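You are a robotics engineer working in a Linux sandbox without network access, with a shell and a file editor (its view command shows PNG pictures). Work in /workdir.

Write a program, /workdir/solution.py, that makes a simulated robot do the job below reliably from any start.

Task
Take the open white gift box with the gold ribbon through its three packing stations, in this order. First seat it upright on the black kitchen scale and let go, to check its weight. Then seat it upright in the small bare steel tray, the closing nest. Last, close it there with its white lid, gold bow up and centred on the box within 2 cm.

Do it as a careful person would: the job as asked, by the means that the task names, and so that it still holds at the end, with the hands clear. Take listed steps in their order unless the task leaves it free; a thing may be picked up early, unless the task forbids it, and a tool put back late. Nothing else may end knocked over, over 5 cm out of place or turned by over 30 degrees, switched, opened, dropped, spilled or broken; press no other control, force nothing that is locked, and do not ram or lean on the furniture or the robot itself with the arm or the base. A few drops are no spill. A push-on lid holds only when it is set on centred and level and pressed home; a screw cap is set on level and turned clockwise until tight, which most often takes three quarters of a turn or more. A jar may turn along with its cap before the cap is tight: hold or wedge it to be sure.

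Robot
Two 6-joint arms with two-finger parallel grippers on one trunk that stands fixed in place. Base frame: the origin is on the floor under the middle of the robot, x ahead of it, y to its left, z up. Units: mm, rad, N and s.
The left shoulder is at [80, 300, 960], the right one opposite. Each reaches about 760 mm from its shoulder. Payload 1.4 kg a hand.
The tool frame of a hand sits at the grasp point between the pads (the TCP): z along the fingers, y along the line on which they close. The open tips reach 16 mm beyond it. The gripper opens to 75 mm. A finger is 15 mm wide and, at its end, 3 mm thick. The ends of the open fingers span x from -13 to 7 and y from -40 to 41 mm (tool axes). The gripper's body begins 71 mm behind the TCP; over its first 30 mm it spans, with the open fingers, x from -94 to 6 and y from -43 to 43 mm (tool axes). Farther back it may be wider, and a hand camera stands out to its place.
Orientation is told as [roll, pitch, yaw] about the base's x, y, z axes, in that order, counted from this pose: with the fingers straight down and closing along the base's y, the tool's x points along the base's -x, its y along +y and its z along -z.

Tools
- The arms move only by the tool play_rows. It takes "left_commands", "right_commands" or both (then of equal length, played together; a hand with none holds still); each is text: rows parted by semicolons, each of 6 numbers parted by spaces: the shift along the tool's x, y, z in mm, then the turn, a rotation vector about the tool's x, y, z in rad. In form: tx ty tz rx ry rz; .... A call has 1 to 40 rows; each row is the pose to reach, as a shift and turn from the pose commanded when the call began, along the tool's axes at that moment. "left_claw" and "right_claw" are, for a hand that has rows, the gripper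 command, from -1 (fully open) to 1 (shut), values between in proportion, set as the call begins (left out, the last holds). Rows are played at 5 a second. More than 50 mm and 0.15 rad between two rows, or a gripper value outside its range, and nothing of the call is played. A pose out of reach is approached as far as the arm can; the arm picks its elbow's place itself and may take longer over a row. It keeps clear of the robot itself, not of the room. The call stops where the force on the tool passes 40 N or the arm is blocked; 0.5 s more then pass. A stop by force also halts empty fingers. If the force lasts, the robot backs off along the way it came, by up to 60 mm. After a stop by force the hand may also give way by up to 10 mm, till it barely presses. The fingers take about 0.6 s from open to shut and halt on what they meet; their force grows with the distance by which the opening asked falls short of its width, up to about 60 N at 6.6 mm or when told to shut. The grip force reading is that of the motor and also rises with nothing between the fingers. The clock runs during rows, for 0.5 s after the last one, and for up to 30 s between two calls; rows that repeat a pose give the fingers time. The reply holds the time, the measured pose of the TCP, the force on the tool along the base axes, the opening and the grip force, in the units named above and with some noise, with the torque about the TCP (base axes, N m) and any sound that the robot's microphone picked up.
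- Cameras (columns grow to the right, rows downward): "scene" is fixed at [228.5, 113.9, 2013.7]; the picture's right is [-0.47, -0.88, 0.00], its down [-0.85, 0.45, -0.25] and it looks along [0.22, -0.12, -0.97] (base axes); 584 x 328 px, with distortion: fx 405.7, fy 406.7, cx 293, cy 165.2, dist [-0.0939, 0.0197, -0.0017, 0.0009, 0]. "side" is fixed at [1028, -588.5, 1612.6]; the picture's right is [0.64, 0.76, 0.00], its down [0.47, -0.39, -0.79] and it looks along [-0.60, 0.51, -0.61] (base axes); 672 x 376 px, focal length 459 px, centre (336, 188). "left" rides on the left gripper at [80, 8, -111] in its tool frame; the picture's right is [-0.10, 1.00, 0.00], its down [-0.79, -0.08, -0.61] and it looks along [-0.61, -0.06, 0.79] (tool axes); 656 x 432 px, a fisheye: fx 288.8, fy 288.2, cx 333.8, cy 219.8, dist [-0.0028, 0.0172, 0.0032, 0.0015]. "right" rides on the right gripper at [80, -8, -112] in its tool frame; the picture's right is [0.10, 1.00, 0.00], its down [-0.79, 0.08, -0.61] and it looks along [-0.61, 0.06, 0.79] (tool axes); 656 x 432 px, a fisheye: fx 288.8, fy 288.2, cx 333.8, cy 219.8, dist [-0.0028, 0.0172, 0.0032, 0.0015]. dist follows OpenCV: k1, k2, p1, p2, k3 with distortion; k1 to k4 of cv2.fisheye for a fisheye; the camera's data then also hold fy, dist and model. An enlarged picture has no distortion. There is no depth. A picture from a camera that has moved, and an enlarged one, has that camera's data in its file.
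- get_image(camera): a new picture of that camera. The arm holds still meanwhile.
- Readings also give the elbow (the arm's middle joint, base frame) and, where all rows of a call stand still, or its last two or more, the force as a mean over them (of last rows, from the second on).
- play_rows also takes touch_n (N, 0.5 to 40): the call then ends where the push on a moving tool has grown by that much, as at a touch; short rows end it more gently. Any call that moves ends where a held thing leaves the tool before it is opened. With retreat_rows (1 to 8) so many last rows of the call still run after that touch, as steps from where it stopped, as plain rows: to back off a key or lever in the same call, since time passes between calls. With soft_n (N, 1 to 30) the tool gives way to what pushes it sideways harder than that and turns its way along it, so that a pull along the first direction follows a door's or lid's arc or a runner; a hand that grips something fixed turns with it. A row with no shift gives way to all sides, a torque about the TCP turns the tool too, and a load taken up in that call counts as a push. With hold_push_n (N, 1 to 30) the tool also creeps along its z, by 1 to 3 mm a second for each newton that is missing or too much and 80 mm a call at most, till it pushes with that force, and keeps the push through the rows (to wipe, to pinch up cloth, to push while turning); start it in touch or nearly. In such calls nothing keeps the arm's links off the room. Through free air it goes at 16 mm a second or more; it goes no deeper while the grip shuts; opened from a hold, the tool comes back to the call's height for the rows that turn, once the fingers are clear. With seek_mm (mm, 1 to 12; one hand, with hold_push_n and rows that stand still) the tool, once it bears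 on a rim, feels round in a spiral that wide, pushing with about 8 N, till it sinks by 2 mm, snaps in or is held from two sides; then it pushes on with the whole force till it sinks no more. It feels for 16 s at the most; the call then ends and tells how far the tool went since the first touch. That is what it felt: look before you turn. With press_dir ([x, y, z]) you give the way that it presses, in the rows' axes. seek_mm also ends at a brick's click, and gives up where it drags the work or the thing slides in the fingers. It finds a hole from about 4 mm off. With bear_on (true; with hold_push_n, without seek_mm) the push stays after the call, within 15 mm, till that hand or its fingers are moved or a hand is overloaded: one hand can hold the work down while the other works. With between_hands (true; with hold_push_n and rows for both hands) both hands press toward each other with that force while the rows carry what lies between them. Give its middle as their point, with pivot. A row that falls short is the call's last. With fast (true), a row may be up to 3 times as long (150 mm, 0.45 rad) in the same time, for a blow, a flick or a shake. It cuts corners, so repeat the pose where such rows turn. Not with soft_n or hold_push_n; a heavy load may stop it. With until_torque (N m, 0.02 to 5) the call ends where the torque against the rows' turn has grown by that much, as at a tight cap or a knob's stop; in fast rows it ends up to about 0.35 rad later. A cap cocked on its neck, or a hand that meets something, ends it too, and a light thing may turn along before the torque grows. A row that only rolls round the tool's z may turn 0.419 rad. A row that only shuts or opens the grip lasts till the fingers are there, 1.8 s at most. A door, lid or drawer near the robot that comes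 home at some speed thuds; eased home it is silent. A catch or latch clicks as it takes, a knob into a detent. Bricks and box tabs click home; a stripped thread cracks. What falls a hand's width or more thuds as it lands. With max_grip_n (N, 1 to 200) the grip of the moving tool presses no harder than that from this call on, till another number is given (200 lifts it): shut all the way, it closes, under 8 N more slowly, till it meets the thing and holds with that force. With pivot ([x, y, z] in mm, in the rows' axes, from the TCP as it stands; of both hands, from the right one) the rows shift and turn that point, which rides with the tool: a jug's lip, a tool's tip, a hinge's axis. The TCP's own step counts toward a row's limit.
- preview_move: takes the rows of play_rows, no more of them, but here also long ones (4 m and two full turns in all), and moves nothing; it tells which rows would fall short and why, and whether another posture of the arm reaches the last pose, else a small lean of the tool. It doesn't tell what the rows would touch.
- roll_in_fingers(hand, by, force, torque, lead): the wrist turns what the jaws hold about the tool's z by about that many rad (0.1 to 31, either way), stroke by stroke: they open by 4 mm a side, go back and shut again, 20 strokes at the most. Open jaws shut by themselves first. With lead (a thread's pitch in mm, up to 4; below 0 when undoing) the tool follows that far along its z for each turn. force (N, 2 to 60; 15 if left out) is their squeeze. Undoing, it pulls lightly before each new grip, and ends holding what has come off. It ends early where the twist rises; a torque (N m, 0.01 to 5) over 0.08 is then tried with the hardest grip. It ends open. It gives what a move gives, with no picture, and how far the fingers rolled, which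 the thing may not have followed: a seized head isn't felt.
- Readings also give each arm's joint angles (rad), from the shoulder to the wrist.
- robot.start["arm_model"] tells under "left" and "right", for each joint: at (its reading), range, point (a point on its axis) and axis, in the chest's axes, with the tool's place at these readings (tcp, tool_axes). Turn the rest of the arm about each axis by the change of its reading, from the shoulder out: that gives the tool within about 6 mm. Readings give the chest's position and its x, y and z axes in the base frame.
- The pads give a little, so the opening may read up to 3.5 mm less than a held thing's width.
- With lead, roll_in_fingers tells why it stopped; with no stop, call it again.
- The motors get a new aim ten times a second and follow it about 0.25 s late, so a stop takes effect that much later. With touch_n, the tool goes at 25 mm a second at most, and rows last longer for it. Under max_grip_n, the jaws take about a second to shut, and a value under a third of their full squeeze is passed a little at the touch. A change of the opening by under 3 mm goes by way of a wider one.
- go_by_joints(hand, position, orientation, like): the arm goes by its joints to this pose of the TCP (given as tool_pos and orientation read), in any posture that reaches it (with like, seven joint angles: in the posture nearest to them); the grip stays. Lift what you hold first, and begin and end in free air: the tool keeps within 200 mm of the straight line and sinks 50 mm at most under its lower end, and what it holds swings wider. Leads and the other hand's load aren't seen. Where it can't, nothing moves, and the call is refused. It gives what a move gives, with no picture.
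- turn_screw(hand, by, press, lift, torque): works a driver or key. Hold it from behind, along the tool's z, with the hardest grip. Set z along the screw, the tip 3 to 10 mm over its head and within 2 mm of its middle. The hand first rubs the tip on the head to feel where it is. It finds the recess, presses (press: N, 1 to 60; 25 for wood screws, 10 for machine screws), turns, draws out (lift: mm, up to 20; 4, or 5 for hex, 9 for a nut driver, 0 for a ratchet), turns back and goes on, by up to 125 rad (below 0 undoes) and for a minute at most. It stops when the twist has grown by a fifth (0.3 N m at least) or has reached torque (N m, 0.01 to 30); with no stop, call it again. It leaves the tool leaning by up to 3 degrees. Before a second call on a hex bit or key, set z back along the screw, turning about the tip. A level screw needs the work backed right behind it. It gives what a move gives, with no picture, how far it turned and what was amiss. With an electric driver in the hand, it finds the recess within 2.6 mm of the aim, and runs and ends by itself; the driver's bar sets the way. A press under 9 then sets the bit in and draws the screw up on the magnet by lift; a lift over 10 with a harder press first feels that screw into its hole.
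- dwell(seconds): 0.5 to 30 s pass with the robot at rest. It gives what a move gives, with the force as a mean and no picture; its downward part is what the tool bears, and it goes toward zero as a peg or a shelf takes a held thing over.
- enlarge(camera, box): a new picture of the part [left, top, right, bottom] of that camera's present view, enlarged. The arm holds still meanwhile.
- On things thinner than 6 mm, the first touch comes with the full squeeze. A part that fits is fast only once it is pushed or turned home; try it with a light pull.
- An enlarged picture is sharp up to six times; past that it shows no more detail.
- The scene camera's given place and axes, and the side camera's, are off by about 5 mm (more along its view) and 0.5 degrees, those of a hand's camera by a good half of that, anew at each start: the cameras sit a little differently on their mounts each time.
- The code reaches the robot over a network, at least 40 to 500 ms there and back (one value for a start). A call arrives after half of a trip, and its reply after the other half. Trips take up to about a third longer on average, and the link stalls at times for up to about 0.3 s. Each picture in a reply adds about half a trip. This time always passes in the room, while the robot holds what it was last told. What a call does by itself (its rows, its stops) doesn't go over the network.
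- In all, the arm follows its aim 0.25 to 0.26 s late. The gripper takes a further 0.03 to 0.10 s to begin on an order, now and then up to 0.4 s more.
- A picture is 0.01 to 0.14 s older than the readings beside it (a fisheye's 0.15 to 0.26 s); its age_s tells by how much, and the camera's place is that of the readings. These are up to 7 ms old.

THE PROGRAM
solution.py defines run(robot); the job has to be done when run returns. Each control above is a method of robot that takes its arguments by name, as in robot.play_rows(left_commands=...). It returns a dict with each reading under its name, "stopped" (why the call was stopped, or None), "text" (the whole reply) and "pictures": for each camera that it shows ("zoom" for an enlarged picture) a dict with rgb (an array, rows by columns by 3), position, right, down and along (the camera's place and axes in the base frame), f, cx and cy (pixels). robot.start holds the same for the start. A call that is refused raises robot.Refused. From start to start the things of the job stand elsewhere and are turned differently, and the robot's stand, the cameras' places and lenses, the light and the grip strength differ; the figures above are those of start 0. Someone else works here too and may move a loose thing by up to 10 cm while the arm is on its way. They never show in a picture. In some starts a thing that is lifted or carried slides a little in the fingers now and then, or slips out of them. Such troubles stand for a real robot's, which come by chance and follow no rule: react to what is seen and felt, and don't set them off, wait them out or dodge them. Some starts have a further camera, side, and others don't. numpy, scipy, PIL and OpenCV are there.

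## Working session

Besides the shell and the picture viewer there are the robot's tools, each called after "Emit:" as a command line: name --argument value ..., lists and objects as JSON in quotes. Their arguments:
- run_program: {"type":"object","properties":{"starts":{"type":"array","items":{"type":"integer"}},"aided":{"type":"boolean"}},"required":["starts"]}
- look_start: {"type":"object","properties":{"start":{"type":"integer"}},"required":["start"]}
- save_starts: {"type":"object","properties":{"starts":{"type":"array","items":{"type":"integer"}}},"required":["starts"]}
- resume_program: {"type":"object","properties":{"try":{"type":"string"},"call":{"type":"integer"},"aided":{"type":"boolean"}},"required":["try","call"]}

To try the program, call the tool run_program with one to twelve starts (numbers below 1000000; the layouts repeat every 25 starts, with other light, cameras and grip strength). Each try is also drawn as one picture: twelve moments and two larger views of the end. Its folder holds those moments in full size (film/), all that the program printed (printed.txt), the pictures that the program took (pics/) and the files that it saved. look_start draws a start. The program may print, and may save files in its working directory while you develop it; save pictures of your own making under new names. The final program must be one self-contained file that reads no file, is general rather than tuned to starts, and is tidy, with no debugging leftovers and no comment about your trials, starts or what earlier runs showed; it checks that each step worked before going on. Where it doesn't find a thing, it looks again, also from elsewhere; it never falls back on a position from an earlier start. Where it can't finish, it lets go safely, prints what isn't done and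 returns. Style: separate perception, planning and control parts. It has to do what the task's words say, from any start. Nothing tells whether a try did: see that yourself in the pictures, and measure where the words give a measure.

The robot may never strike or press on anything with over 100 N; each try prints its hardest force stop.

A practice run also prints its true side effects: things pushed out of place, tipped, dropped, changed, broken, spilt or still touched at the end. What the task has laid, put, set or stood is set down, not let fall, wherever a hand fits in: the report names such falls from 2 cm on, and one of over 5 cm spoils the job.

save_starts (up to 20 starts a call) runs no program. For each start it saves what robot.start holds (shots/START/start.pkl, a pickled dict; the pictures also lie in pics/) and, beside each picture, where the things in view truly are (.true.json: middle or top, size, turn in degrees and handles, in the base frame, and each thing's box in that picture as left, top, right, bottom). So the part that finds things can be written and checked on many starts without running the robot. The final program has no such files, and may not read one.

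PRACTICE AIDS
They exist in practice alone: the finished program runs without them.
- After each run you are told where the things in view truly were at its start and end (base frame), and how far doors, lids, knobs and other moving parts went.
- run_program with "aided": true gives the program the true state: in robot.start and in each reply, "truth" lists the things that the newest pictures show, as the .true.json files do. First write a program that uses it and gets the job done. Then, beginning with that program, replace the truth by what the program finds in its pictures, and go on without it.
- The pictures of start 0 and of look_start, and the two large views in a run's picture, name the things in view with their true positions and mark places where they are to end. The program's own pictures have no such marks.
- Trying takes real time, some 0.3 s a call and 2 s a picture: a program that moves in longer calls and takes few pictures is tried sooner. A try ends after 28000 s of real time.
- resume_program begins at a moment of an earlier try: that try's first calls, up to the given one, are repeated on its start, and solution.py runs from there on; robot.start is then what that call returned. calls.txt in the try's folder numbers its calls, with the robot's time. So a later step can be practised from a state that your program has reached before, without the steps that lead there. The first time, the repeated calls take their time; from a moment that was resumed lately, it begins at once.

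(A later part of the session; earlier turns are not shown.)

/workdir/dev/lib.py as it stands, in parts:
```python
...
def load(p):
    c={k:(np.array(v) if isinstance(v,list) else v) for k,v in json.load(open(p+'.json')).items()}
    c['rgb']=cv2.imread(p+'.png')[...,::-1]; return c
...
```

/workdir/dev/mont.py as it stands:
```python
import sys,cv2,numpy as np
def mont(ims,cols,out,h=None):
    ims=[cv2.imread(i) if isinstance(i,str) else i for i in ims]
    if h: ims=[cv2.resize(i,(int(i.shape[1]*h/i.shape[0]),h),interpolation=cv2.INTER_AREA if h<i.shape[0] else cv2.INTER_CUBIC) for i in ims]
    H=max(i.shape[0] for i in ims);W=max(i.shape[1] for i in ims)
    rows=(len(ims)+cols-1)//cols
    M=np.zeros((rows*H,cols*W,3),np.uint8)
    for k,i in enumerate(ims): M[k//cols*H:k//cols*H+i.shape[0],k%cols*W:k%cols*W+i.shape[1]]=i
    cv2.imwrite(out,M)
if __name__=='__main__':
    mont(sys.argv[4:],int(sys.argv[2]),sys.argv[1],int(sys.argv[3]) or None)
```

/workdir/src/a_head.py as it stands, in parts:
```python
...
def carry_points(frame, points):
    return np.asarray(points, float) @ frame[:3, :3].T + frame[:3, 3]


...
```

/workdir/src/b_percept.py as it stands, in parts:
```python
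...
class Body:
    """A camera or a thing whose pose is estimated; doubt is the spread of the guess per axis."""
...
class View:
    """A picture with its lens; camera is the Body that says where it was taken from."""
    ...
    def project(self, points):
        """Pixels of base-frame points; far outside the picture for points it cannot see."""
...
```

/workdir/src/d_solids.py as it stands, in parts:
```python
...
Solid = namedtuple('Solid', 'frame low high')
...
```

```bash
cd /workdir; cat src/g_control.py src/h_job.py dev/z_debug.py dev/lib.py
```

```text
# ================================================================ control

OPEN, SHUT = -1.0, 1.0
MOST_ROWS = 40


class Arm:
    """One arm. Its readings are corrected by what the cameras last showed of its true pose."""

    def __init__(self, robot, side):
        self.robot, self.side = robot, side
        self.chain = Chain(robot.start, side)
        self.shift, self.twist, self.sighted = np.zeros(3), np.eye(3), False
        self.claw = OPEN
        self.read(robot.start)
        self.command = self.reading
        self.mount = inverse(self.reading) @ camera_pose(robot.start['pictures'][side])

    def read(self, reply):
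        angles = Rotation.from_euler('xyz', reply[f'{self.side}_orientation'])
        self.reading = pose(angles.as_matrix() @ FINGERS_DOWN, reply[f'{self.side}_tool_pos'])
        self.angles = np.array(reply[f'{self.side}_joint angles'])[JOINTS]
        self.opening = reply[f'{self.side}_width']
        self.solids = self.find_solids()

    def corrected(self, reading):
        return pose(reading[:3, :3] @ self.twist, reading[:3, 3] + self.shift)

    def as_read(self, tool):
        return pose(tool[:3, :3] @ self.twist.T, tool[:3, 3] - self.shift)

    @property
    def tool(self):
        return self.corrected(self.reading)

    def learn(self, tool):
        """Take tool as the true pose that goes with the present reading."""
        self.shift = tool[:3, 3] - self.reading[:3, 3]
        self.twist, self.sighted = self.reading[:3, :3].T @ tool[:3, :3], True
        self.solids = self.find_solids()

    def find_solids(self):
        return hand_solids(self.tool) + finger_solids(self.tool, self.opening) \
            + [s._replace(frame=shifted(s.frame, self.shift))
               for s in self.chain.link_solids(self.angles)]

    def play(self, commands, **options):
        """Command the poses one row each. Tells whether all of them were played."""
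        for first in range(0, len(commands), MOST_ROWS):
            batch = commands[first:first + MOST_ROWS]
            steps = [inverse(self.command) @ command for command in batch]
            rows = ';'.join(' '.join(f'{v:.4f}' for v in (*step[:3, 3], *turn_vector(step[:3, :3])))
                            for step in steps)
            reply = self.robot.play_rows(**{f'{self.side}_commands': rows,
                                            f'{self.side}_claw': self.claw}, **options)
            self.read(reply)
            self.command = self.reading if reply['stopped'] else batch[-1]
            if reply['stopped']:
                return False
        return True

    def glide(self, commands, speed):
        """Command straight lines through the poses, at speed (mm/s) with soft starts and stops."""
        rows, start = [], self.command
        for end in commands:
            step = difference(end, start)
            length = max(np.linalg.norm(step[:3]), 260 * np.linalg.norm(step[3:]))
            count = int(np.ceil(length * 5 / speed + 0.01))
            share = np.linspace(0, 1, count + 1)[1:]
            rows += [nudged(start, step * s) for s in share - 0.04 * np.sin(2 * np.pi * share)]
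            start = end
        return self.play(rows)

    def move(self, *tools, speed=90):
        return self.glide([self.as_read(tool) for tool in tools], speed)

    def push(self, shift, speed=25):
        """Shift the command, keeping whatever lag the joints have."""
        return self.glide([shifted(self.command, shift)], speed)

    def settle(self, tool, point=(0, 0, 0), across=1.0, height=2.0, angle=0.6 * DEG, tries=6):
        """Work against the joints' friction until a point of the tool frame is where tool puts it."""
        goal = self.as_read(tool)
        for _ in range(tries):
            miss = carry_points(goal, point) - carry_points(self.reading, point)
            step = difference(goal, self.reading)
            if np.hypot(*miss[:2]) < across and abs(miss[2]) < height \
                    and np.linalg.norm(step[3:]) < angle:
                return True
            command = nudged(self.command, step)
            if np.linalg.norm(difference(command, goal)[:3]) > 22 or not self.glide([command], 40):
                break
        return False

    def grip(self, claw, rows=5, **options):
        self.claw = claw
        return self.play([self.command] * rows, **options)


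# ================================================================ the job

# rise: the thing's foot above its base's foot when seated; drop: how far it sinks into the base;
# slack: the misplacement allowed before lowering, along and across the base.
Station = namedtuple('Station', 'thing base ahead rise drop slack words')
STATIONS = [
    Station('box', 'scale', PAN_AHEAD, SCALE_TOP, 0.0, (2.5, 2.5), 'weigh the box on the scale'),
    Station('box', 'tray', 0.0, TRAY_FLOOR, TRAY_RIM - TRAY_FLOOR, (4.0, 1.0), 'seat the box in the tray'),
    Station('lid', 'box', 0.0, BOX_HEIGHT - 25.0, 25.0, (0.8, 0.8), 'close the box with its lid'),
]


class Job:
    def __init__(self, robot):
        self.arms = {side: Arm(robot, side) for side in ('left', 'right')}
        self.world = World(robot, self.arms)

    def rest(self, arm):
        if arm.tool[2, 3] < BENCH_Z + 90:
            arm.move(shifted(arm.tool, UP * (BENCH_Z + 100 - arm.tool[2, 3])))
        arm.move(arm.chain.rest_pose(), speed=140)

    def seat(self, station, near=None):
        """The thing's seated pose on its base: the quarter turn of it that is nearest to near."""
        seat = self.world[station.base].pose @ upright(station.ahead, 0, station.rise, 0)
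        if near is None:
            return seat
        return min(quarter_turns(seat), key=lambda option: abs(wrap(yaw_of(option) - yaw_of(near))))

    def misplacement(self, station):
        """How far the foot's corners lie off their seat, along and across the base."""
        frame = self.world[station.thing].pose
        corners = [65 * (SIDES[k] + SIDES[k - 1]) for k in range(4)]
        off = carry_points(frame, corners) - carry_points(self.seat(station, frame), corners)
        return np.abs(off @ self.world[station.base].pose[:3, :2]).max(axis=0)

    def pick(self, arm, name, grasp):
        goal = self.world[name].pose @ grasp
        far = backed(goal, 110, 25)
        arm.move(shifted(far, UP * max(BENCH_Z + 190 - far[2, 3], 0)), far, speed=130)
        if not self.world.sight(arm, name):
            raise Trouble(f'the {name} is not where it was')
        arm.move(backed(goal, 55, 8))
        if not self.world.sight(arm, name):
            raise Trouble(f'the {name} is not where it was')
        arm.move(shifted(goal, UP * 2), speed=50)
        arm.settle(goal, across=1.5, height=1.5, angle=1.0 * DEG)
        debug('at grasp', self, arm, name)
        held = inverse(self.world[name].pose) @ arm.tool
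        arm.grip(SHUT, 7, max_grip_n=40)
        debug('gripped', self, arm, name)
        return held

    def transfer(self, station):
        world, name = self.world, station.thing
        start = world.locate(name)
        world.locate(station.base)
        seat = self.seat(station)
        lift_z = max(start[2, 3], seat[2, 3] + station.drop, BENCH_Z + SCALE_TOP) + 25
        grasps = list(box_grasps() if name == 'box' else bow_grasps())
        plan = plan_transfer({side: arm.chain for side, arm in self.arms.items()}, start,
                             quarter_turns(seat), grasps, lift_z, world.solids(but=[name]))
        holder = self.arms[plan.side]
        watcher = self.arms['left' if plan.side == 'right' else 'right']
        tools = [shifted(frame @ plan.grasp, UP * (lift_z - frame[2, 3]))
                 for frame in (start, *between(start, plan.goal, 3))]
        busy = [solid for tool, angles in zip(tools, holder.chain.solve(tools)[0])
                for solid in hand_solids(tool) + holder.chain.link_solids(angles)]
        lookout = plan_lookout(watcher.chain, watcher.mount, np.r_[seat[:2, 3], BENCH_Z + 65], busy,
                               world.solids() + thing_solids(name, seat), world.scene.pose[:3, 3])
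        watcher.move(lookout, speed=140)
        watcher.grip(OPEN, 2)
        if not world.sight(watcher, station.base, [n for n in world.things if n != station.base]):
            raise Trouble('lookout')
        grasp = self.pick(holder, name, plan.grasp)
        holder.move(tools[0], speed=60)
        debug('lifted', self, holder, name)
        holder.move(*tools[1:], speed=70)
        thing = world[name]
        reach = 14
        for gap in (15, 7, 7, 7, 7, 7, 7, 7):
            thing.expect(holder.tool @ inverse(grasp))
            shares = world.track(name, station.base, watcher, reach)
            reach = 5
            grasp = inverse(thing.pose) @ holder.tool
            miss = self.misplacement(station)
            debug(f'hover {miss.round(1)} {shares.round(2).ravel()}', self, holder, name)
            goal = shifted(self.seat(station, thing.pose), UP * (station.drop + gap))
            if np.all(miss < station.slack) and tilt_of(thing.pose) < 1.2 * DEG and gap < 10:
                break
            holder.settle(goal @ grasp, inverse(grasp)[:3, 3], across=0.5, height=4, angle=0.4 * DEG)
        for _ in range(3):
            depth = thing.pose[2, 3] - self.seat(station)[2, 3]
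            holder.push(-UP * (depth + 8))
            thing.expect(holder.tool @ inverse(grasp))
            shares = world.track(name, station.base, watcher, 5)
            debug(f'down {self.misplacement(station).round(1)} {shares.round(2).ravel()}', self, holder, name)
            if thing.pose[2, 3] - self.seat(station)[2, 3] < 2:
                break
        holder.glide([holder.reading], 30)
        holder.grip(0.0, 4)
        holder.claw = OPEN
        holder.move(backed(holder.tool, 50, 25), speed=60)
        holder.move(shifted(holder.tool, UP * 40), holder.chain.rest_pose(), speed=140)
        shares = world.track(name, station.base, watcher, 6)
        debug(f'done {self.misplacement(station).round(1)} {shares.round(2).ravel()}', self, holder, name)
        watcher.move(watcher.chain.rest_pose(), speed=140)

    def run(self):
        for arm in self.arms.values():
            self.rest(arm)
        self.world.survey()
        for station in STATIONS:
            self.transfer(station)


def run(robot):
    Job(robot).run()


# ---------------------------------------------------------------- development wrapper
import os as _os, pickle as _pickle, time as _time, traceback as _tb
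np.set_printoptions(precision=2, suppress=True, linewidth=200)
_LOG = open('debug.txt', 'w'); _STATE = {'n': 0, 'last': {}, 'truth': {}, 'fits': []}
_TN = {'box': 'gift box', 'lid': 'box lid', 'tray': 'drip tray', 'scale': 'kitchen scale'}
def _say(*a):
    print(f"[{_STATE['n']}]", *a, file=_LOG); _LOG.flush()
def _desc(T): return f"{T[:3,3].round(1)} y{yaw_of(T)/DEG:.1f} l{(np.array([-T[1,2],T[0,2]])/DEG).round(1)}"
def debug(tag, job, arm, name):
    L = _STATE['last']; t = _STATE['truth'].get(_TN[name]); d = difference(arm.reading, arm.command)
    _say(tag, name, _desc(job.world[name].pose), '| T', (t['centre'], t['yaw'], t['tilt'], t['foot_top_z'][0]) if t else None,
         '| lag', d[:3].round(1), 'w', arm.opening, 'F', L.get(arm.side + '_contact_force'))
class _Proxy:
    def __init__(s, r): s._r = r; s.start = r.start; s.Refused = r.Refused
    def __getattr__(s, n):
        f = getattr(s._r, n)
        def g(**k):
            _STATE['n'] += 1
            r = f(**k)
            if 'time' in r: _STATE['last'] = r
            for t in r.get('truth') or []:
                if 'centre' in t: _STATE['truth'][t['name']] = t
            if r.get('stopped'): _say('STOPPED', r['stopped'])
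            extra = [l for l in r['text'].split('\n') if n == 'play_rows' and not l.startswith(('left_', 'right_', 'time', 'chest', 'left joints', 'right joints'))]
            if extra and not r.get('stopped'): _say('TEXT', extra)
            return r
        return g
_fit0 = World.fit
def _draw(view, things, hidden):
    im = np.ascontiguousarray(view.rgb[..., ::-1]).astype(np.uint8)
    for t in things:
        for m in match_thing(view, t, 2, hidden):
            e, s, P = misfit(m)
            for a, w, ee, ss in zip(view.project(P), m.weights, e, s):
                c = (0, 0, 255) if w == 0 else ((0, 200, 0) if abs(ee) < max(1, 1.2 * np.linalg.norm(ss)) else (255, 0, 255))
                cv2.circle(im, tuple(np.rint(a * 16).astype(int).tolist()), 16, c, -1, cv2.LINE_AA, 4)
    return im
_view0 = View.__init__
def _view1(s, picture, camera):
    _view0(s, picture, camera); s.n = _STATE['n']
View.__init__ = _view1
def _fit1(s, pairs, reach, *a, **k):
    bodies = {id(b): b for v, t in pairs for b in (v.camera, t)}
    before = {i: (b.pose.copy(), b.guess.copy(), b.doubt.copy()) for i, b in bodies.items()}
    known = {n: t.pose.copy() for n, t in s.things.items()}
    r = _fit0(s, pairs, reach, *a, **k)
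    _STATE['fits'].append(dict(pairs=[(v.n, id(v.camera), id(t), t.edges.__name__) for v, t in pairs], before=before,
        after={i: (b.pose.copy(), b.spread.copy()) for i, b in bodies.items()}, reach=reach, known=known, result=r,
        arms=[tuple(x) for a_ in s.arms.values() for x in a_.solids]))
    for v in {id(v): v for v, t in pairs}.values():
        cv2.imwrite(f'fit_{v.n:03d}.jpg', _draw(v, [t for w, t in pairs if w is v], s.hidden), [1, 88])
    return r
World.fit = _fit1
_sight0 = World.sight
def _sight1(s, arm, name, *a, **k):
    n0 = len(_STATE['fits']); r = _sight0(s, arm, name, *a, **k)
    _say('sight', arm.side, name, r, 'tries', len(_STATE['fits']) - n0, np.round(_STATE['fits'][-1]['result'], 2), 'shift', arm.shift.round(1), 'twist', (turn_vector(arm.twist) / DEG).round(1))
    return r
World.sight = _sight1
_run0 = run
def run(robot):
    t0 = _time.time()
    try: _run0(_Proxy(robot))
    except Exception:
        _say(_tb.format_exc()); print(_tb.format_exc()[-600:])
    _say('real time', round(_time.time() - t0))
    _pickle.dump(_STATE['fits'], open('fits.pkl', 'wb'))
import json,pickle,glob,os,sys,time
for f in sorted(glob.glob('/workdir/src/[a-y]_*.py')): exec(compile(open(f).read(),f,'exec'))
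from mont import mont
np.set_printoptions(precision=2,suppress=True,linewidth=170)
def load(p):
    c={k:(np.array(v) if isinstance(v,list) else v) for k,v in json.load(open(p+'.json')).items()}
    c['rgb']=cv2.imread(p+'.png')[...,::-1]; return c
def draw(view,things,k=2,reach=2,hidden=None):
    im=cv2.resize(np.ascontiguousarray(view.rgb[...,::-1]).astype(np.uint8),None,fx=k,fy=k,interpolation=cv2.INTER_CUBIC)
    for t in things:
        for m in match_thing(view,t,reach,hidden):
            e,s,P=misfit(m); px=view.project(P)
            for a,b,w,ee,ss in zip(px,m.pixels,m.weights,e,s):
                c=(0,0,255) if w==0 else ((0,255,0) if abs(ee)<max(1,1.2*np.linalg.norm(ss)) else (255,0,255))
                cv2.circle(im,tuple(np.rint(((a+.5)*k-.5)*16).astype(int).tolist()),20,c,-1,cv2.LINE_AA,4)
    return im
def desc(T): return f"{T[:3,3].round(1)} yaw {yaw_of(T)/DEG:.1f} lean {(np.array([-T[1,2],T[0,2]])/DEG).round(1)}"
```

```bash
cd /workdir; ls runs; ls runs/008_start5 runs/008_start5/pics; cat runs/008_start5/debug.txt; cat dev/mont.py dev/t4.py dev/t2.py
```

```text
003_start0
004_start0
005_start0
006_start2
006_start5
007_start5
008_start5
runs/008_start5:
calls.txt
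debug.txt
film
film.png
fit_004.jpg
fit_005.jpg
fit_006.jpg
fit_007.jpg
fit_008.jpg
fit_009.jpg
fit_012.jpg
fit_014.jpg
fit_016.jpg
fit_025.jpg
fit_026.jpg
fit_033.jpg
fit_034.jpg
fit_041.jpg
fit_042.jpg
fit_044.jpg
fit_045.jpg
fit_050.jpg
fit_051.jpg
fit_053.jpg
fit_055.jpg
fit_056.jpg
fit_057.jpg
fits.pkl
pics
printed.txt
solution.py

runs/008_start5/pics:
000_left.json
000_left.png
000_right.json
000_right.png
000_scene.json
000_scene.png
000_side.json
000_side.png
003_scene.json
003_scene.png
004_zoom.json
004_zoom.png
005_zoom.json
005_zoom.png
006_zoom.json
006_zoom.png
007_zoom.json
007_zoom.png
008_zoom.json
008_zoom.png
010_zoom.json
010_zoom.png
014_right.json
014_right.png
017_left.json
017_left.png
019_left.json
019_left.png
031_zoom.json
031_zoom.png
032_zoom.json
032_zoom.png
040_zoom.json
040_zoom.png
041_zoom.json
041_zoom.png
049_zoom.json
049_zoom.png
050_zoom.json
050_zoom.png
052_zoom.json
052_zoom.png
053_zoom.json
053_zoom.png
060_zoom.json
060_zoom.png
061_zoom.json
061_zoom.png
064_zoom.json
064_zoom.png
065_scene.json
065_scene.png
066_zoom.json
066_zoom.png
067_zoom.json
067_zoom.png
068_zoom.json
068_zoom.png
[12] sight right scale True tries 1 [0.95 0.35 0.   0.81] shift [-11.2  -5.8  -5.7] twist [ 2.7  1.2 -0.4]
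[14] sight left box True tries 1 [0.76] shift [-1.1 -2.2 -1. ] twist [ 1.3  0.2 -3.9]
[16] sight left box True tries 1 [0.91] shift [-5.3 -3.   1.4] twist [-0.4  0.2 -3.9]
[21] at grasp box [478.5 386.6 910. ] y57.1 l[0. 0.] | T ([484.0, 390.0, 958.0], -123.0, 0, 910.0) | lag [ 0.  -0.3 -2.8] w 75.2 F [3.7, 1.5, 1.1]
[22] gripped box [478.5 386.6 910. ] y57.1 l[0. 0.] | T ([482.0, 388.0, 959.0], -123.0, 0, 910.0) | lag [-0.5 -0.8 -2.6] w 2.4 F [-3.4, -1.8, 0.3]
[23] lifted box [478.5 386.6 910. ] y57.1 l[0. 0.] | T ([480.0, 387.0, 1003.0], -123.0, 0, 954.0) | lag [-1.6 -1.3 -0.8] w 2.4 F [-9.0, -5.3, -7.1]
[26] hover [5.5 8.6] [0.35 0.99 0.52 0.97] box [517.3 202.7 929.8] y88.8 l[ 0.7 -1.8] | T ([521.0, 204.0, 979.0], -91.0, 1, 929.0) | lag [-3.4  2.2 -8.6] w 2.4 F [-1.7, 2.0, -2.3]
[34] hover [1.1 3.8] [0.39 0.77 0.48 0.97] box [520.1 192.7 942.5] y89.4 l[-0.2  0.2] | T ([528.0, 195.0, 991.0], -90.0, 1, 941.0) | lag [-0.9 -0.5 -5.5] w 2.4 F [1.0, -0.8, -1.2]
[42] hover [0.9 1.2] [0.39 0.64 0.6  0.97] box [521.4 196.2 938.3] y89.6 l[-0.1 -0.3] | T ([529.0, 198.0, 986.0], -90.0, 0, 937.0) | lag [-0.8 -0.3 -1.3] w 2.4 F [-0.6, -0.7, -0.9]
[45] down [2.3 1.4] [0.46 0.99 0.66 0.99] box [522.9 196.1 929.2] y89.7 l[-0.2 -0.6] | T ([531.0, 199.0, 977.0], -90.0, 0, 928.0) | lag [0.7 0.1 7.2] w 2.4 F [4.5, -1.8, 6.2]
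[51] done [1.7 1.5] [0.49 0.99 0.88 0.97] box [522.5 196.2 929.3] y89.8 l[-0.  -0.4] | T ([530.0, 199.0, 976.0], -90.0, 0, 928.0) | lag [2.3 2.3 1.1] w 75.2 F [3.7, -0.9, 3.4]
[57] Traceback (most recent call last):
  File "solution.py", line 1143, in run
    try: _run0(_Proxy(robot))
         ~~~~~^^^^^^^^^^^^^^^
  File "solution.py", line 1078, in run
    Job(robot).run()
    ~~~~~~~~~~~~~~^^
  File "solution.py", line 1074, in run
    self.transfer(station)
    ~~~~~~~~~~~~~^^^^^^^^^
  File "solution.py", line 1016, in transfer
    start = world.locate(name)
  File "solution.py", line 636, in locate
    self.search(name, self.overview())
    ~~~~~~~~~~~^^^^^^^^^^^^^^^^^^^^^^^
  File "solution.py", line 631, in search
    raise Trouble(f'the {name} is not to be seen')
<run_path>.Trouble: the box is not to be seen

[57] real time 203
import sys,cv2,numpy as np
def mont(ims,cols,out,h=None):
    ims=[cv2.imread(i) if isinstance(i,str) else i for i in ims]
    if h: ims=[cv2.resize(i,(int(i.shape[1]*h/i.shape[0]),h),interpolation=cv2.INTER_AREA if h<i.shape[0] else cv2.INTER_CUBIC) for i in ims]
    H=max(i.shape[0] for i in ims);W=max(i.shape[1] for i in ims)
    rows=(len(ims)+cols-1)//cols
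    M=np.zeros((rows*H,cols*W,3),np.uint8)
    for k,i in enumerate(ims): M[k//cols*H:k//cols*H+i.shape[0],k%cols*W:k%cols*W+i.shape[1]]=i
    cv2.imwrite(out,M)
if __name__=='__main__':
    mont(sys.argv[4:],int(sys.argv[2]),sys.argv[1],int(sys.argv[3]) or None)
from lib import *
from t2 import truth
for s in [x for x in range(25) if x!=7]:
    d=pickle.load(open(f'shots/{s}/start.pkl','rb')); T=truth(s)
    ch={h:Chain(d,h) for h in ('left','right')}
    mk=lambda t,dy=0: upright(*t.get('centre',t.get('top'))[:2],910,(t['yaw']+dy)*DEG)
    box=mk(T['gift box']); lid=mk(T['box lid']); tray=mk(T['drip tray']); pan=shifted(mk(T['kitchen scale pan'],90),UP*18)
    t0=time.time();out=[]
    f=lambda p,st: 'NONE' if p is None else f"{p.side} tilt {np.arccos(-p.grasp[2,2])/DEG:.0f} m{p.margin:.2f} hd {np.arctan2((st@p.grasp)[1,2],(st@p.grasp)[0,2])/DEG:.0f}>{np.arctan2((p.goal@p.grasp)[1,2],(p.goal@p.grasp)[0,2])/DEG:.0f}"
    for st,goal,g,lz,ob in ((box,pan,box_grasps,955,thing_solids('lid',lid)),(pan,shifted(tray,UP*2),box_grasps,955,thing_solids('lid',lid)),(lid,shifted(tray,UP*74),bow_grasps,1035,thing_solids('box',tray))):
        p=plan_transfer(ch,st,quarter_turns(goal),list(g()),lz,ob); o=f(p,st)
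        if p:
            oth='left' if p.side=='right' else 'right'
            tools=[shifted(p.goal@p.grasp,UP*20)]; busy=[x for t,a in zip(tools,ch[p.side].solve(tools)[0]) for x in hand_solids(t)+finger_solids(t,75)+ch[p.side].link_solids(a)]
            R=Rotation.from_euler('xyz',d[oth+'_orientation']).as_matrix()@FINGERS_DOWN
            mount=inverse(pose(R,d[oth+'_tool_pos']))@camera_pose(d['pictures'][oth])
            spot=np.r_[goal[:2,3],975]
            lk=plan_lookout(ch[oth],mount,spot,busy,ob+thing_solids('box',goal),d['pictures']['scene']['position'])
            if lk is None: o+=' noLK'
            else: e=(lk@mount)[:3,3]-spot; o+=f" lk {np.arctan2(e[1],e[0])/DEG:.0f}/{np.hypot(*e[:2]):.0f}"
        out.append(o)
    print(s,' | '.join(out),f'{time.time()-t0:.1f}s')
print(ch['left'].solve([ch['left'].rest_pose()]))
from lib import *
TN={'box':'gift box','lid':'box lid','tray':'drip tray','scale':'kitchen scale pan'}
def truth(s):
    T={}
    for f in glob.glob(f'shots/{s}/pics/*.true.json'):
        for t in json.load(open(f))['things']:
            if t['name']=='drip tray' and 'top' in t and 'drip tray' in T: continue
            T[t['name']]=t
    return T
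if __name__=='__main__':
  S=[int(a) for a in sys.argv[1:]] or sorted(int(os.path.basename(p)) for p in glob.glob('shots/*') if os.path.exists(p+'/start.pkl'))
  for s in S:
    d=pickle.load(open(f'shots/{s}/start.pkl','rb')); T=truth(s); p=d['pictures']['scene']
    v=View(p,Body(camera_pose(p))); out=[];t0=time.time()
    for n in KINDS:
        c=candidates(v,n); b=Body(c[0][1],(10,10,0),(0,0,5*DEG),KINDS[n].edges); sup=fit([(v,b)],8)[0]
        F=settle_symmetry(v,n,b.pose); t=T[TN[n]]; tc=np.array(t.get('centre',t.get('top')))[:2]-([18,0] if n=='scale' else 0)
        ty=t['yaw']+(90 if n=='scale' else 0); per={'box':90,'lid':180,'tray':180,'scale':360}[n]
        e=np.linalg.norm(F[:2,3]-tc); ey=wrap(yaw_of(F)/DEG-ty,per)
        out.append(f"{n} {c[0][0]:.2f}/{c[1][0]:.2f} s{sup:.2f} {e:3.0f} {ey:3.0f}"+(' BAD' if e>30 or abs(ey)>4 else ''))
    print(s,' | '.join(out),f'{time.time()-t0:.1f}s')
```

```bash
cd /workdir; R=runs/008_start5; python3 dev/mont.py v/m.png 3 400 $R/fit_012.jpg $R/fit_041.jpg $R/fit_042.jpg $R/fit_050.jpg $R/fit_051.jpg $R/fit_053.jpg
```

```text
(no output)
```

View /workdir/v/m.png

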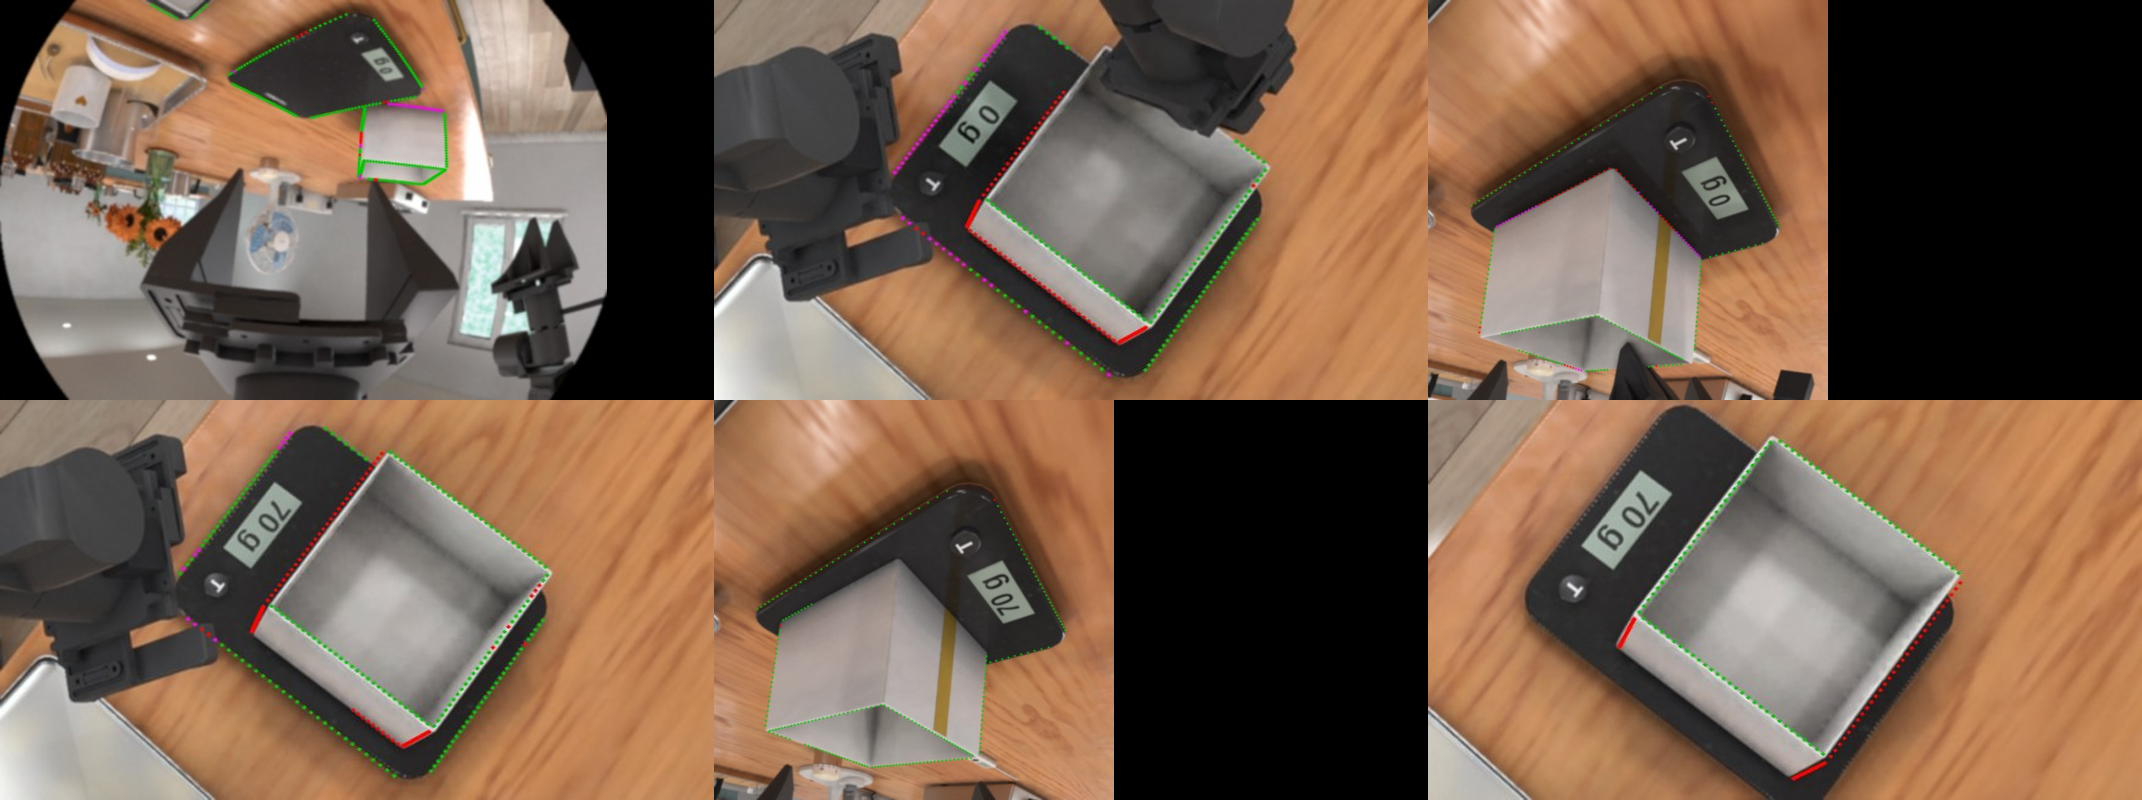

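```bash
cd /workdir; cat > dev/replay.py <<'EOF'
from lib import *
def pics(run):
    """call number -> picture path, in the order taken"""
    fs=sorted(f[:-4] for f in glob.glob(run+'/pics/*.png') if not os.path.basename(f).startswith('000'))
    return fs
def wire(im,view,solids,k=1,col=(0,255,255)):
    for s in solids:
        s=Solid(*s)
        C=np.stack(np.meshgrid(*[(0,1)]*3,indexing='ij'),-1).reshape(-1,3)
        for a in range(8):
            for b in range(a):
                if np.abs(C[a]-C[b]).sum()==1:
                    t=np.linspace(0,1,8)[:,None]
                    P=view.project(carry_points(s.frame,s.low+(C[a]*(1-t)+C[b]*t)*(s.high-s.low)))
                    if P.min()>-5e3 and P.max()<5e3: cv2.polylines(im,[np.rint((P+.5)*k-.5).astype(np.int32)],False,col,1,cv2.LINE_AA)
    return im
EOF
cat runs/008_start5/calls.txt | cut -c1-110 | head -70
```

```text
1 2.0 s play_rows
2 4.1 s play_rows
3 4.2 s get_image
4 5.7 s enlarge
5 7.2 s enlarge
6 8.1 s enlarge
7 9.2 s enlarge
8 9.7 s enlarge
9 10.0 s enlarge
10 14.8 s play_rows
11 15.8 s play_rows
12 16.0 s get_image
13 19.8 s play_rows
14 20.0 s get_image
15 21.6 s play_rows
16 21.8 s get_image
17 24.0 s play_rows
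18 25.1 s play_rows
19 25.9 s play_rows
20 26.8 s play_rows
21 27.6 s play_rows
22 31.5 s play_rows
23 33.0 s play_rows
24 36.7 s play_rows
25 36.9 s enlarge
26 37.1 s enlarge
27 38.7 s play_rows
28 39.5 s play_rows
29 40.4 s play_rows
30 41.2 s play_rows
31 42.1 s play_rows
32 43.0 s play_rows
33 43.1 s enlarge
34 43.3 s enlarge
35 44.7 s play_rows
36 45.7 s play_rows
37 46.5 s play_rows
38 47.4 s play_rows
39 48.3 s play_rows
40 49.1 s play_rows
41 49.3 s enlarge
42 49.5 s enlarge
43 51.3 s play_rows
44 51.4 s enlarge
45 51.7 s enlarge
46 53.0 s play_rows
47 54.9 s play_rows
48 56.8 s play_rows
49 60.0 s play_rows
50 60.2 s enlarge
51 60.4 s enlarge
52 65.2 s play_rows
53 65.3 s enlarge
54 65.7 s get_image
55 66.5 s enlarge
56 66.8 s enlarge
57 67.1 s enlarge
```

```bash
cd /workdir; cat > dev/replay.py <<'EOF'
from lib import *
def pics(run):
    """call number -> picture, in the order taken"""
    fs=sorted(f[:-4] for f in glob.glob(run+'/pics/*.png') if not os.path.basename(f).startswith('000'))
    ns=[int(l.split()[0]) for l in open(run+'/calls.txt') if l.split()[-1] in('get_image','enlarge')]
    return dict(zip(ns,fs))
def wire(im,view,solids,k=1,col=(0,255,255)):
    for s in solids:
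        s=Solid(*s)
        C=np.stack(np.meshgrid(*[(0,1)]*3,indexing='ij'),-1).reshape(-1,3)
        for a in range(8):
            for b in range(a):
                if np.abs(C[a]-C[b]).sum()==1:
                    t=np.linspace(0,1,8)[:,None]
                    P=view.project(carry_points(s.frame,s.low+(C[a]*(1-t)+C[b]*t)*(s.high-s.low)))
                    if P.min()>-5e3 and P.max()<5e3: cv2.polylines(im,[np.rint((P+.5)*k-.5).astype(np.int32)],False,col,1,cv2.LINE_AA)
    return im
if __name__=='__main__':
    run=sys.argv[1]; F=pickle.load(open(run+'/fits.pkl','rb')); P=pics(run); ims=[]
    for n in map(int,sys.argv[2:]):
        f=[f for f in F if any(p[0]==n for p in f['pairs'])][-1]; p=[p for p in f['pairs'] if p[0]==n][0]
        pic=load(P[n]); v=View(pic,Body(f['after'][p[1]][0]))
        im=cv2.resize((255*(pic['rgb'][...,::-1]/255)**0.6).astype(np.uint8),None,fx=1.5,fy=1.5,interpolation=cv2.INTER_CUBIC)
        ims.append(wire(im,v,f['arms'],1.5))
    mont(ims,2,'v/m.png')
EOF
python3 dev/replay.py runs/008_start5 41 44 12 42
```

```text
(no output)
```

View /workdir/v/m.png

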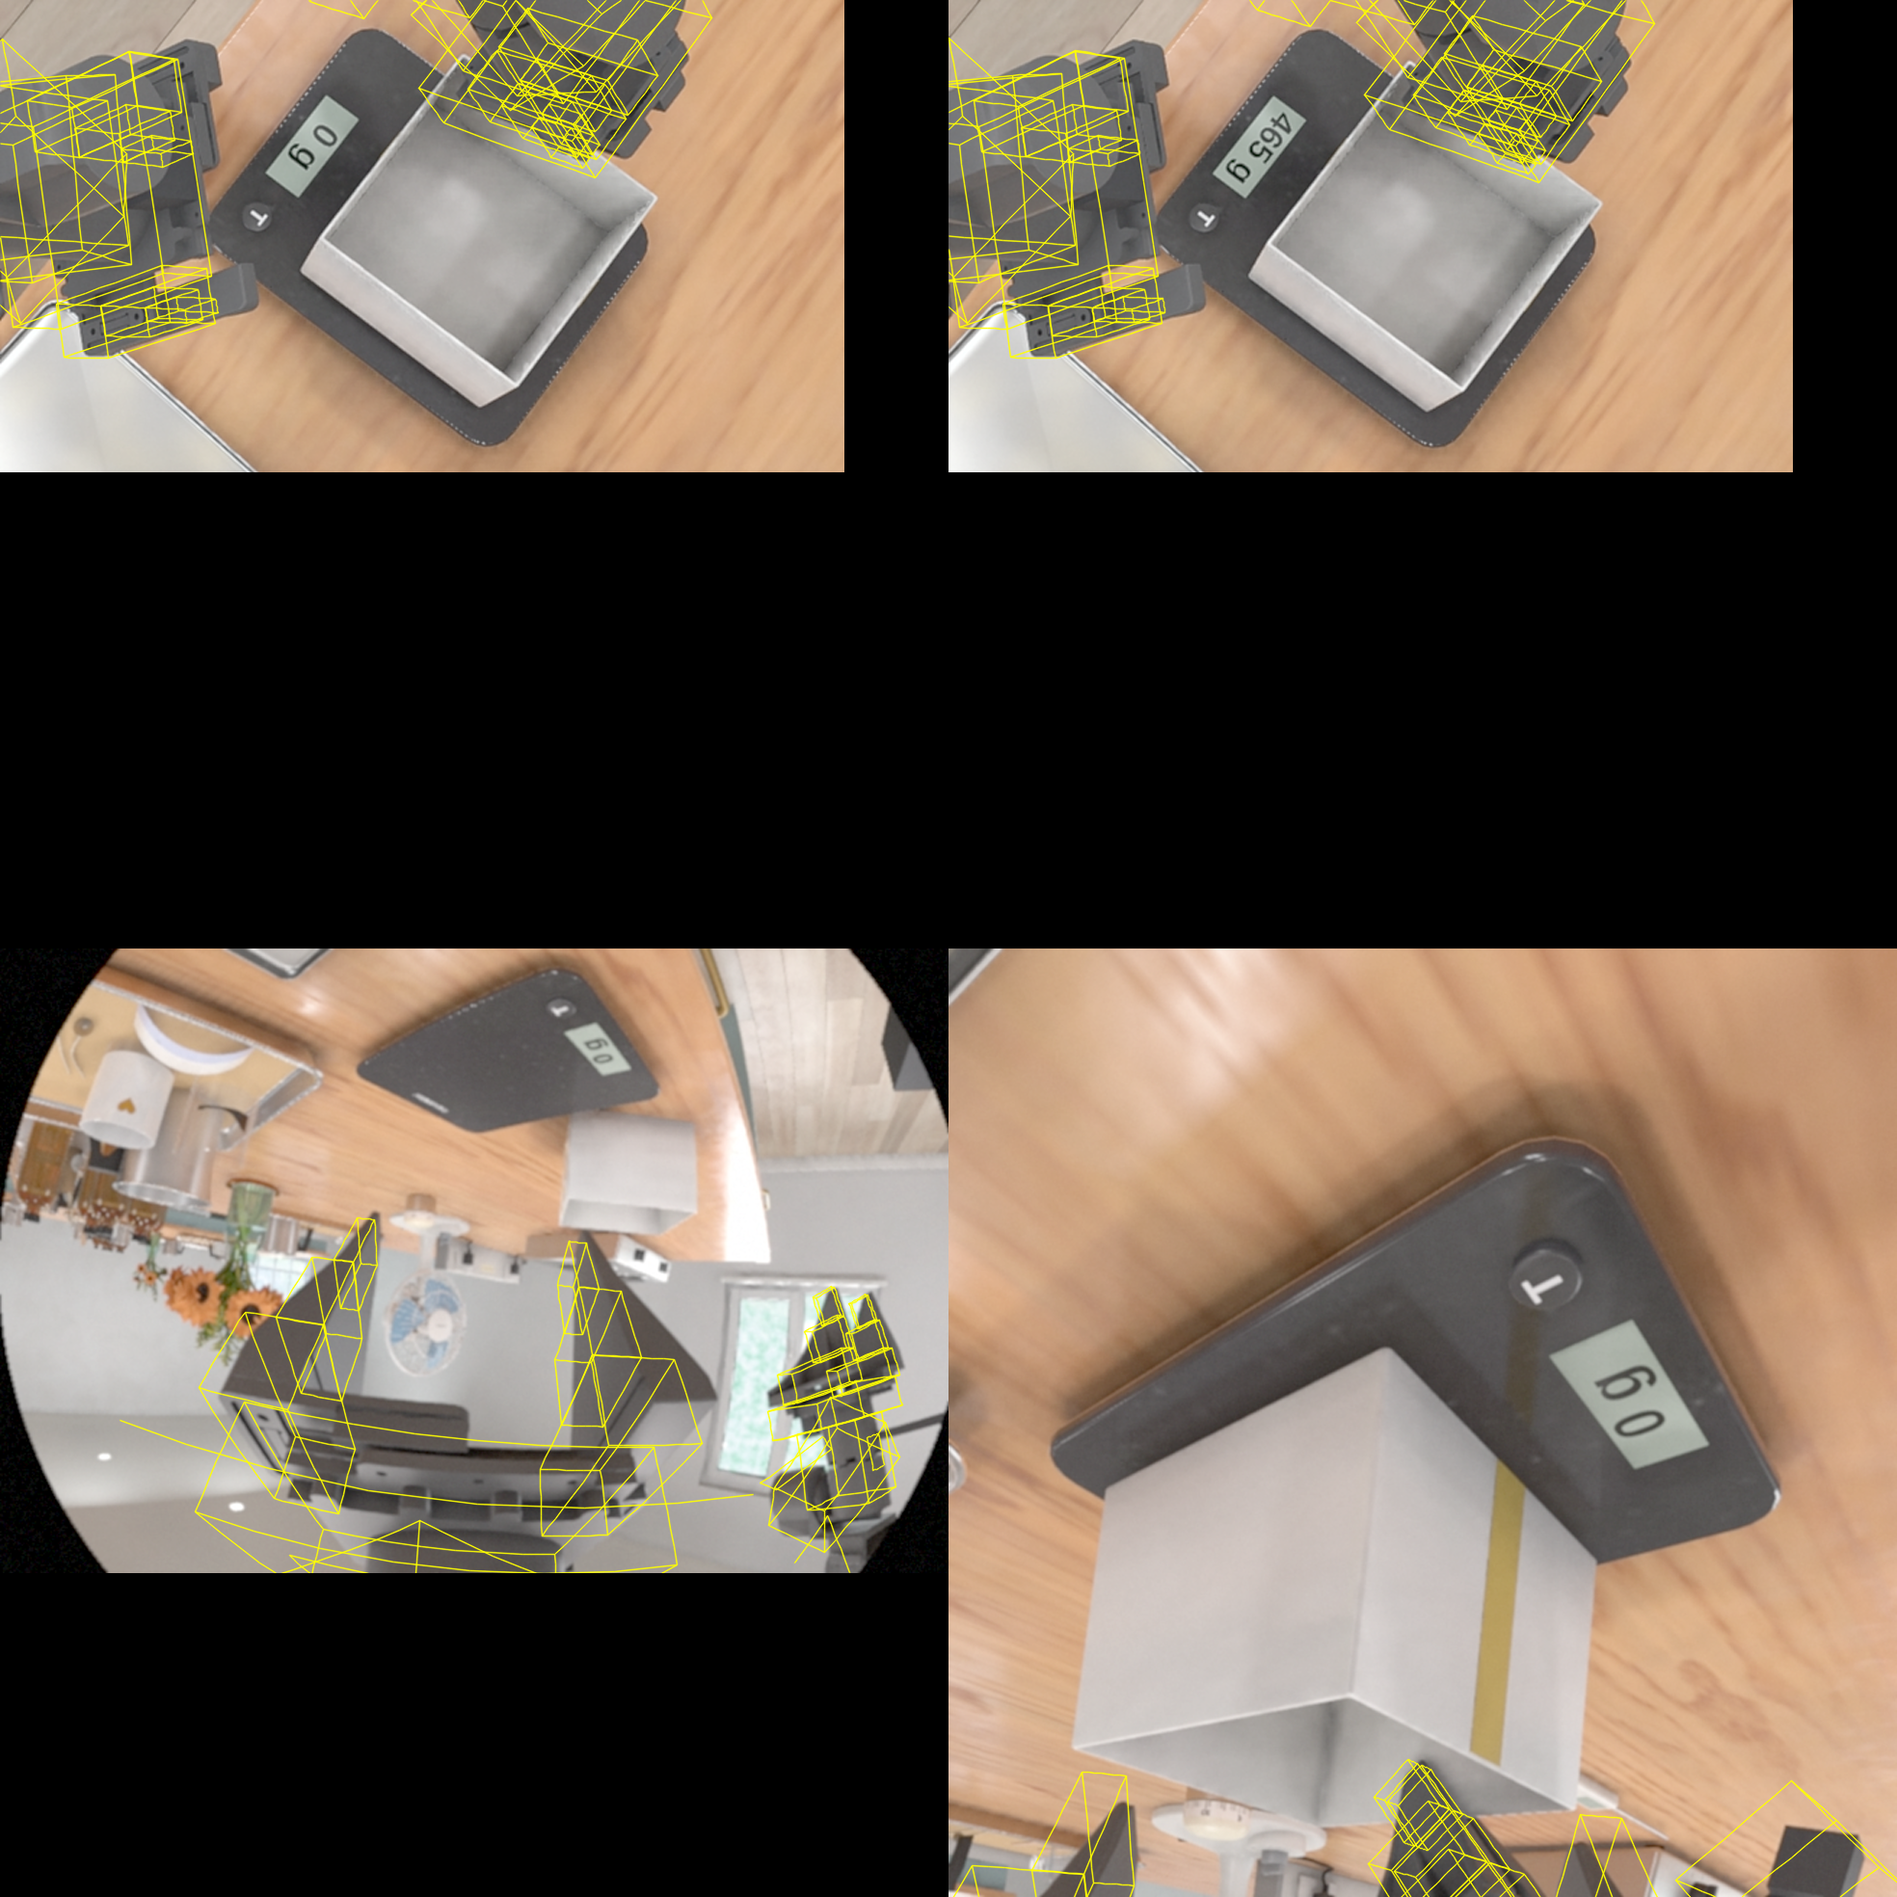

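```bash
cd /workdir; ls runs/008_start5/film; python3 -c "
import cv2,glob
for f in sorted(glob.glob('runs/008_start5/film/*'))[:3]: print(f,cv2.imread(f).shape)
"; python3 dev/mont.py v/m.png 2 600 $(ls runs/008_start5/film/*.* | sed -n '4p;6p;8p;9p')
```

```text
00_0s.png
01_4s.png
02_15s.png
03_20s.png
04_25s.png
05_32s.png
06_42s.png
07_47s.png
08_53s.png
09_60s.png
10_66s.png
11_67s.png
runs/008_start5/film/00_0s.png (400, 640, 3)
runs/008_start5/film/01_4s.png (400, 640, 3)
runs/008_start5/film/02_15s.png (400, 640, 3)
```

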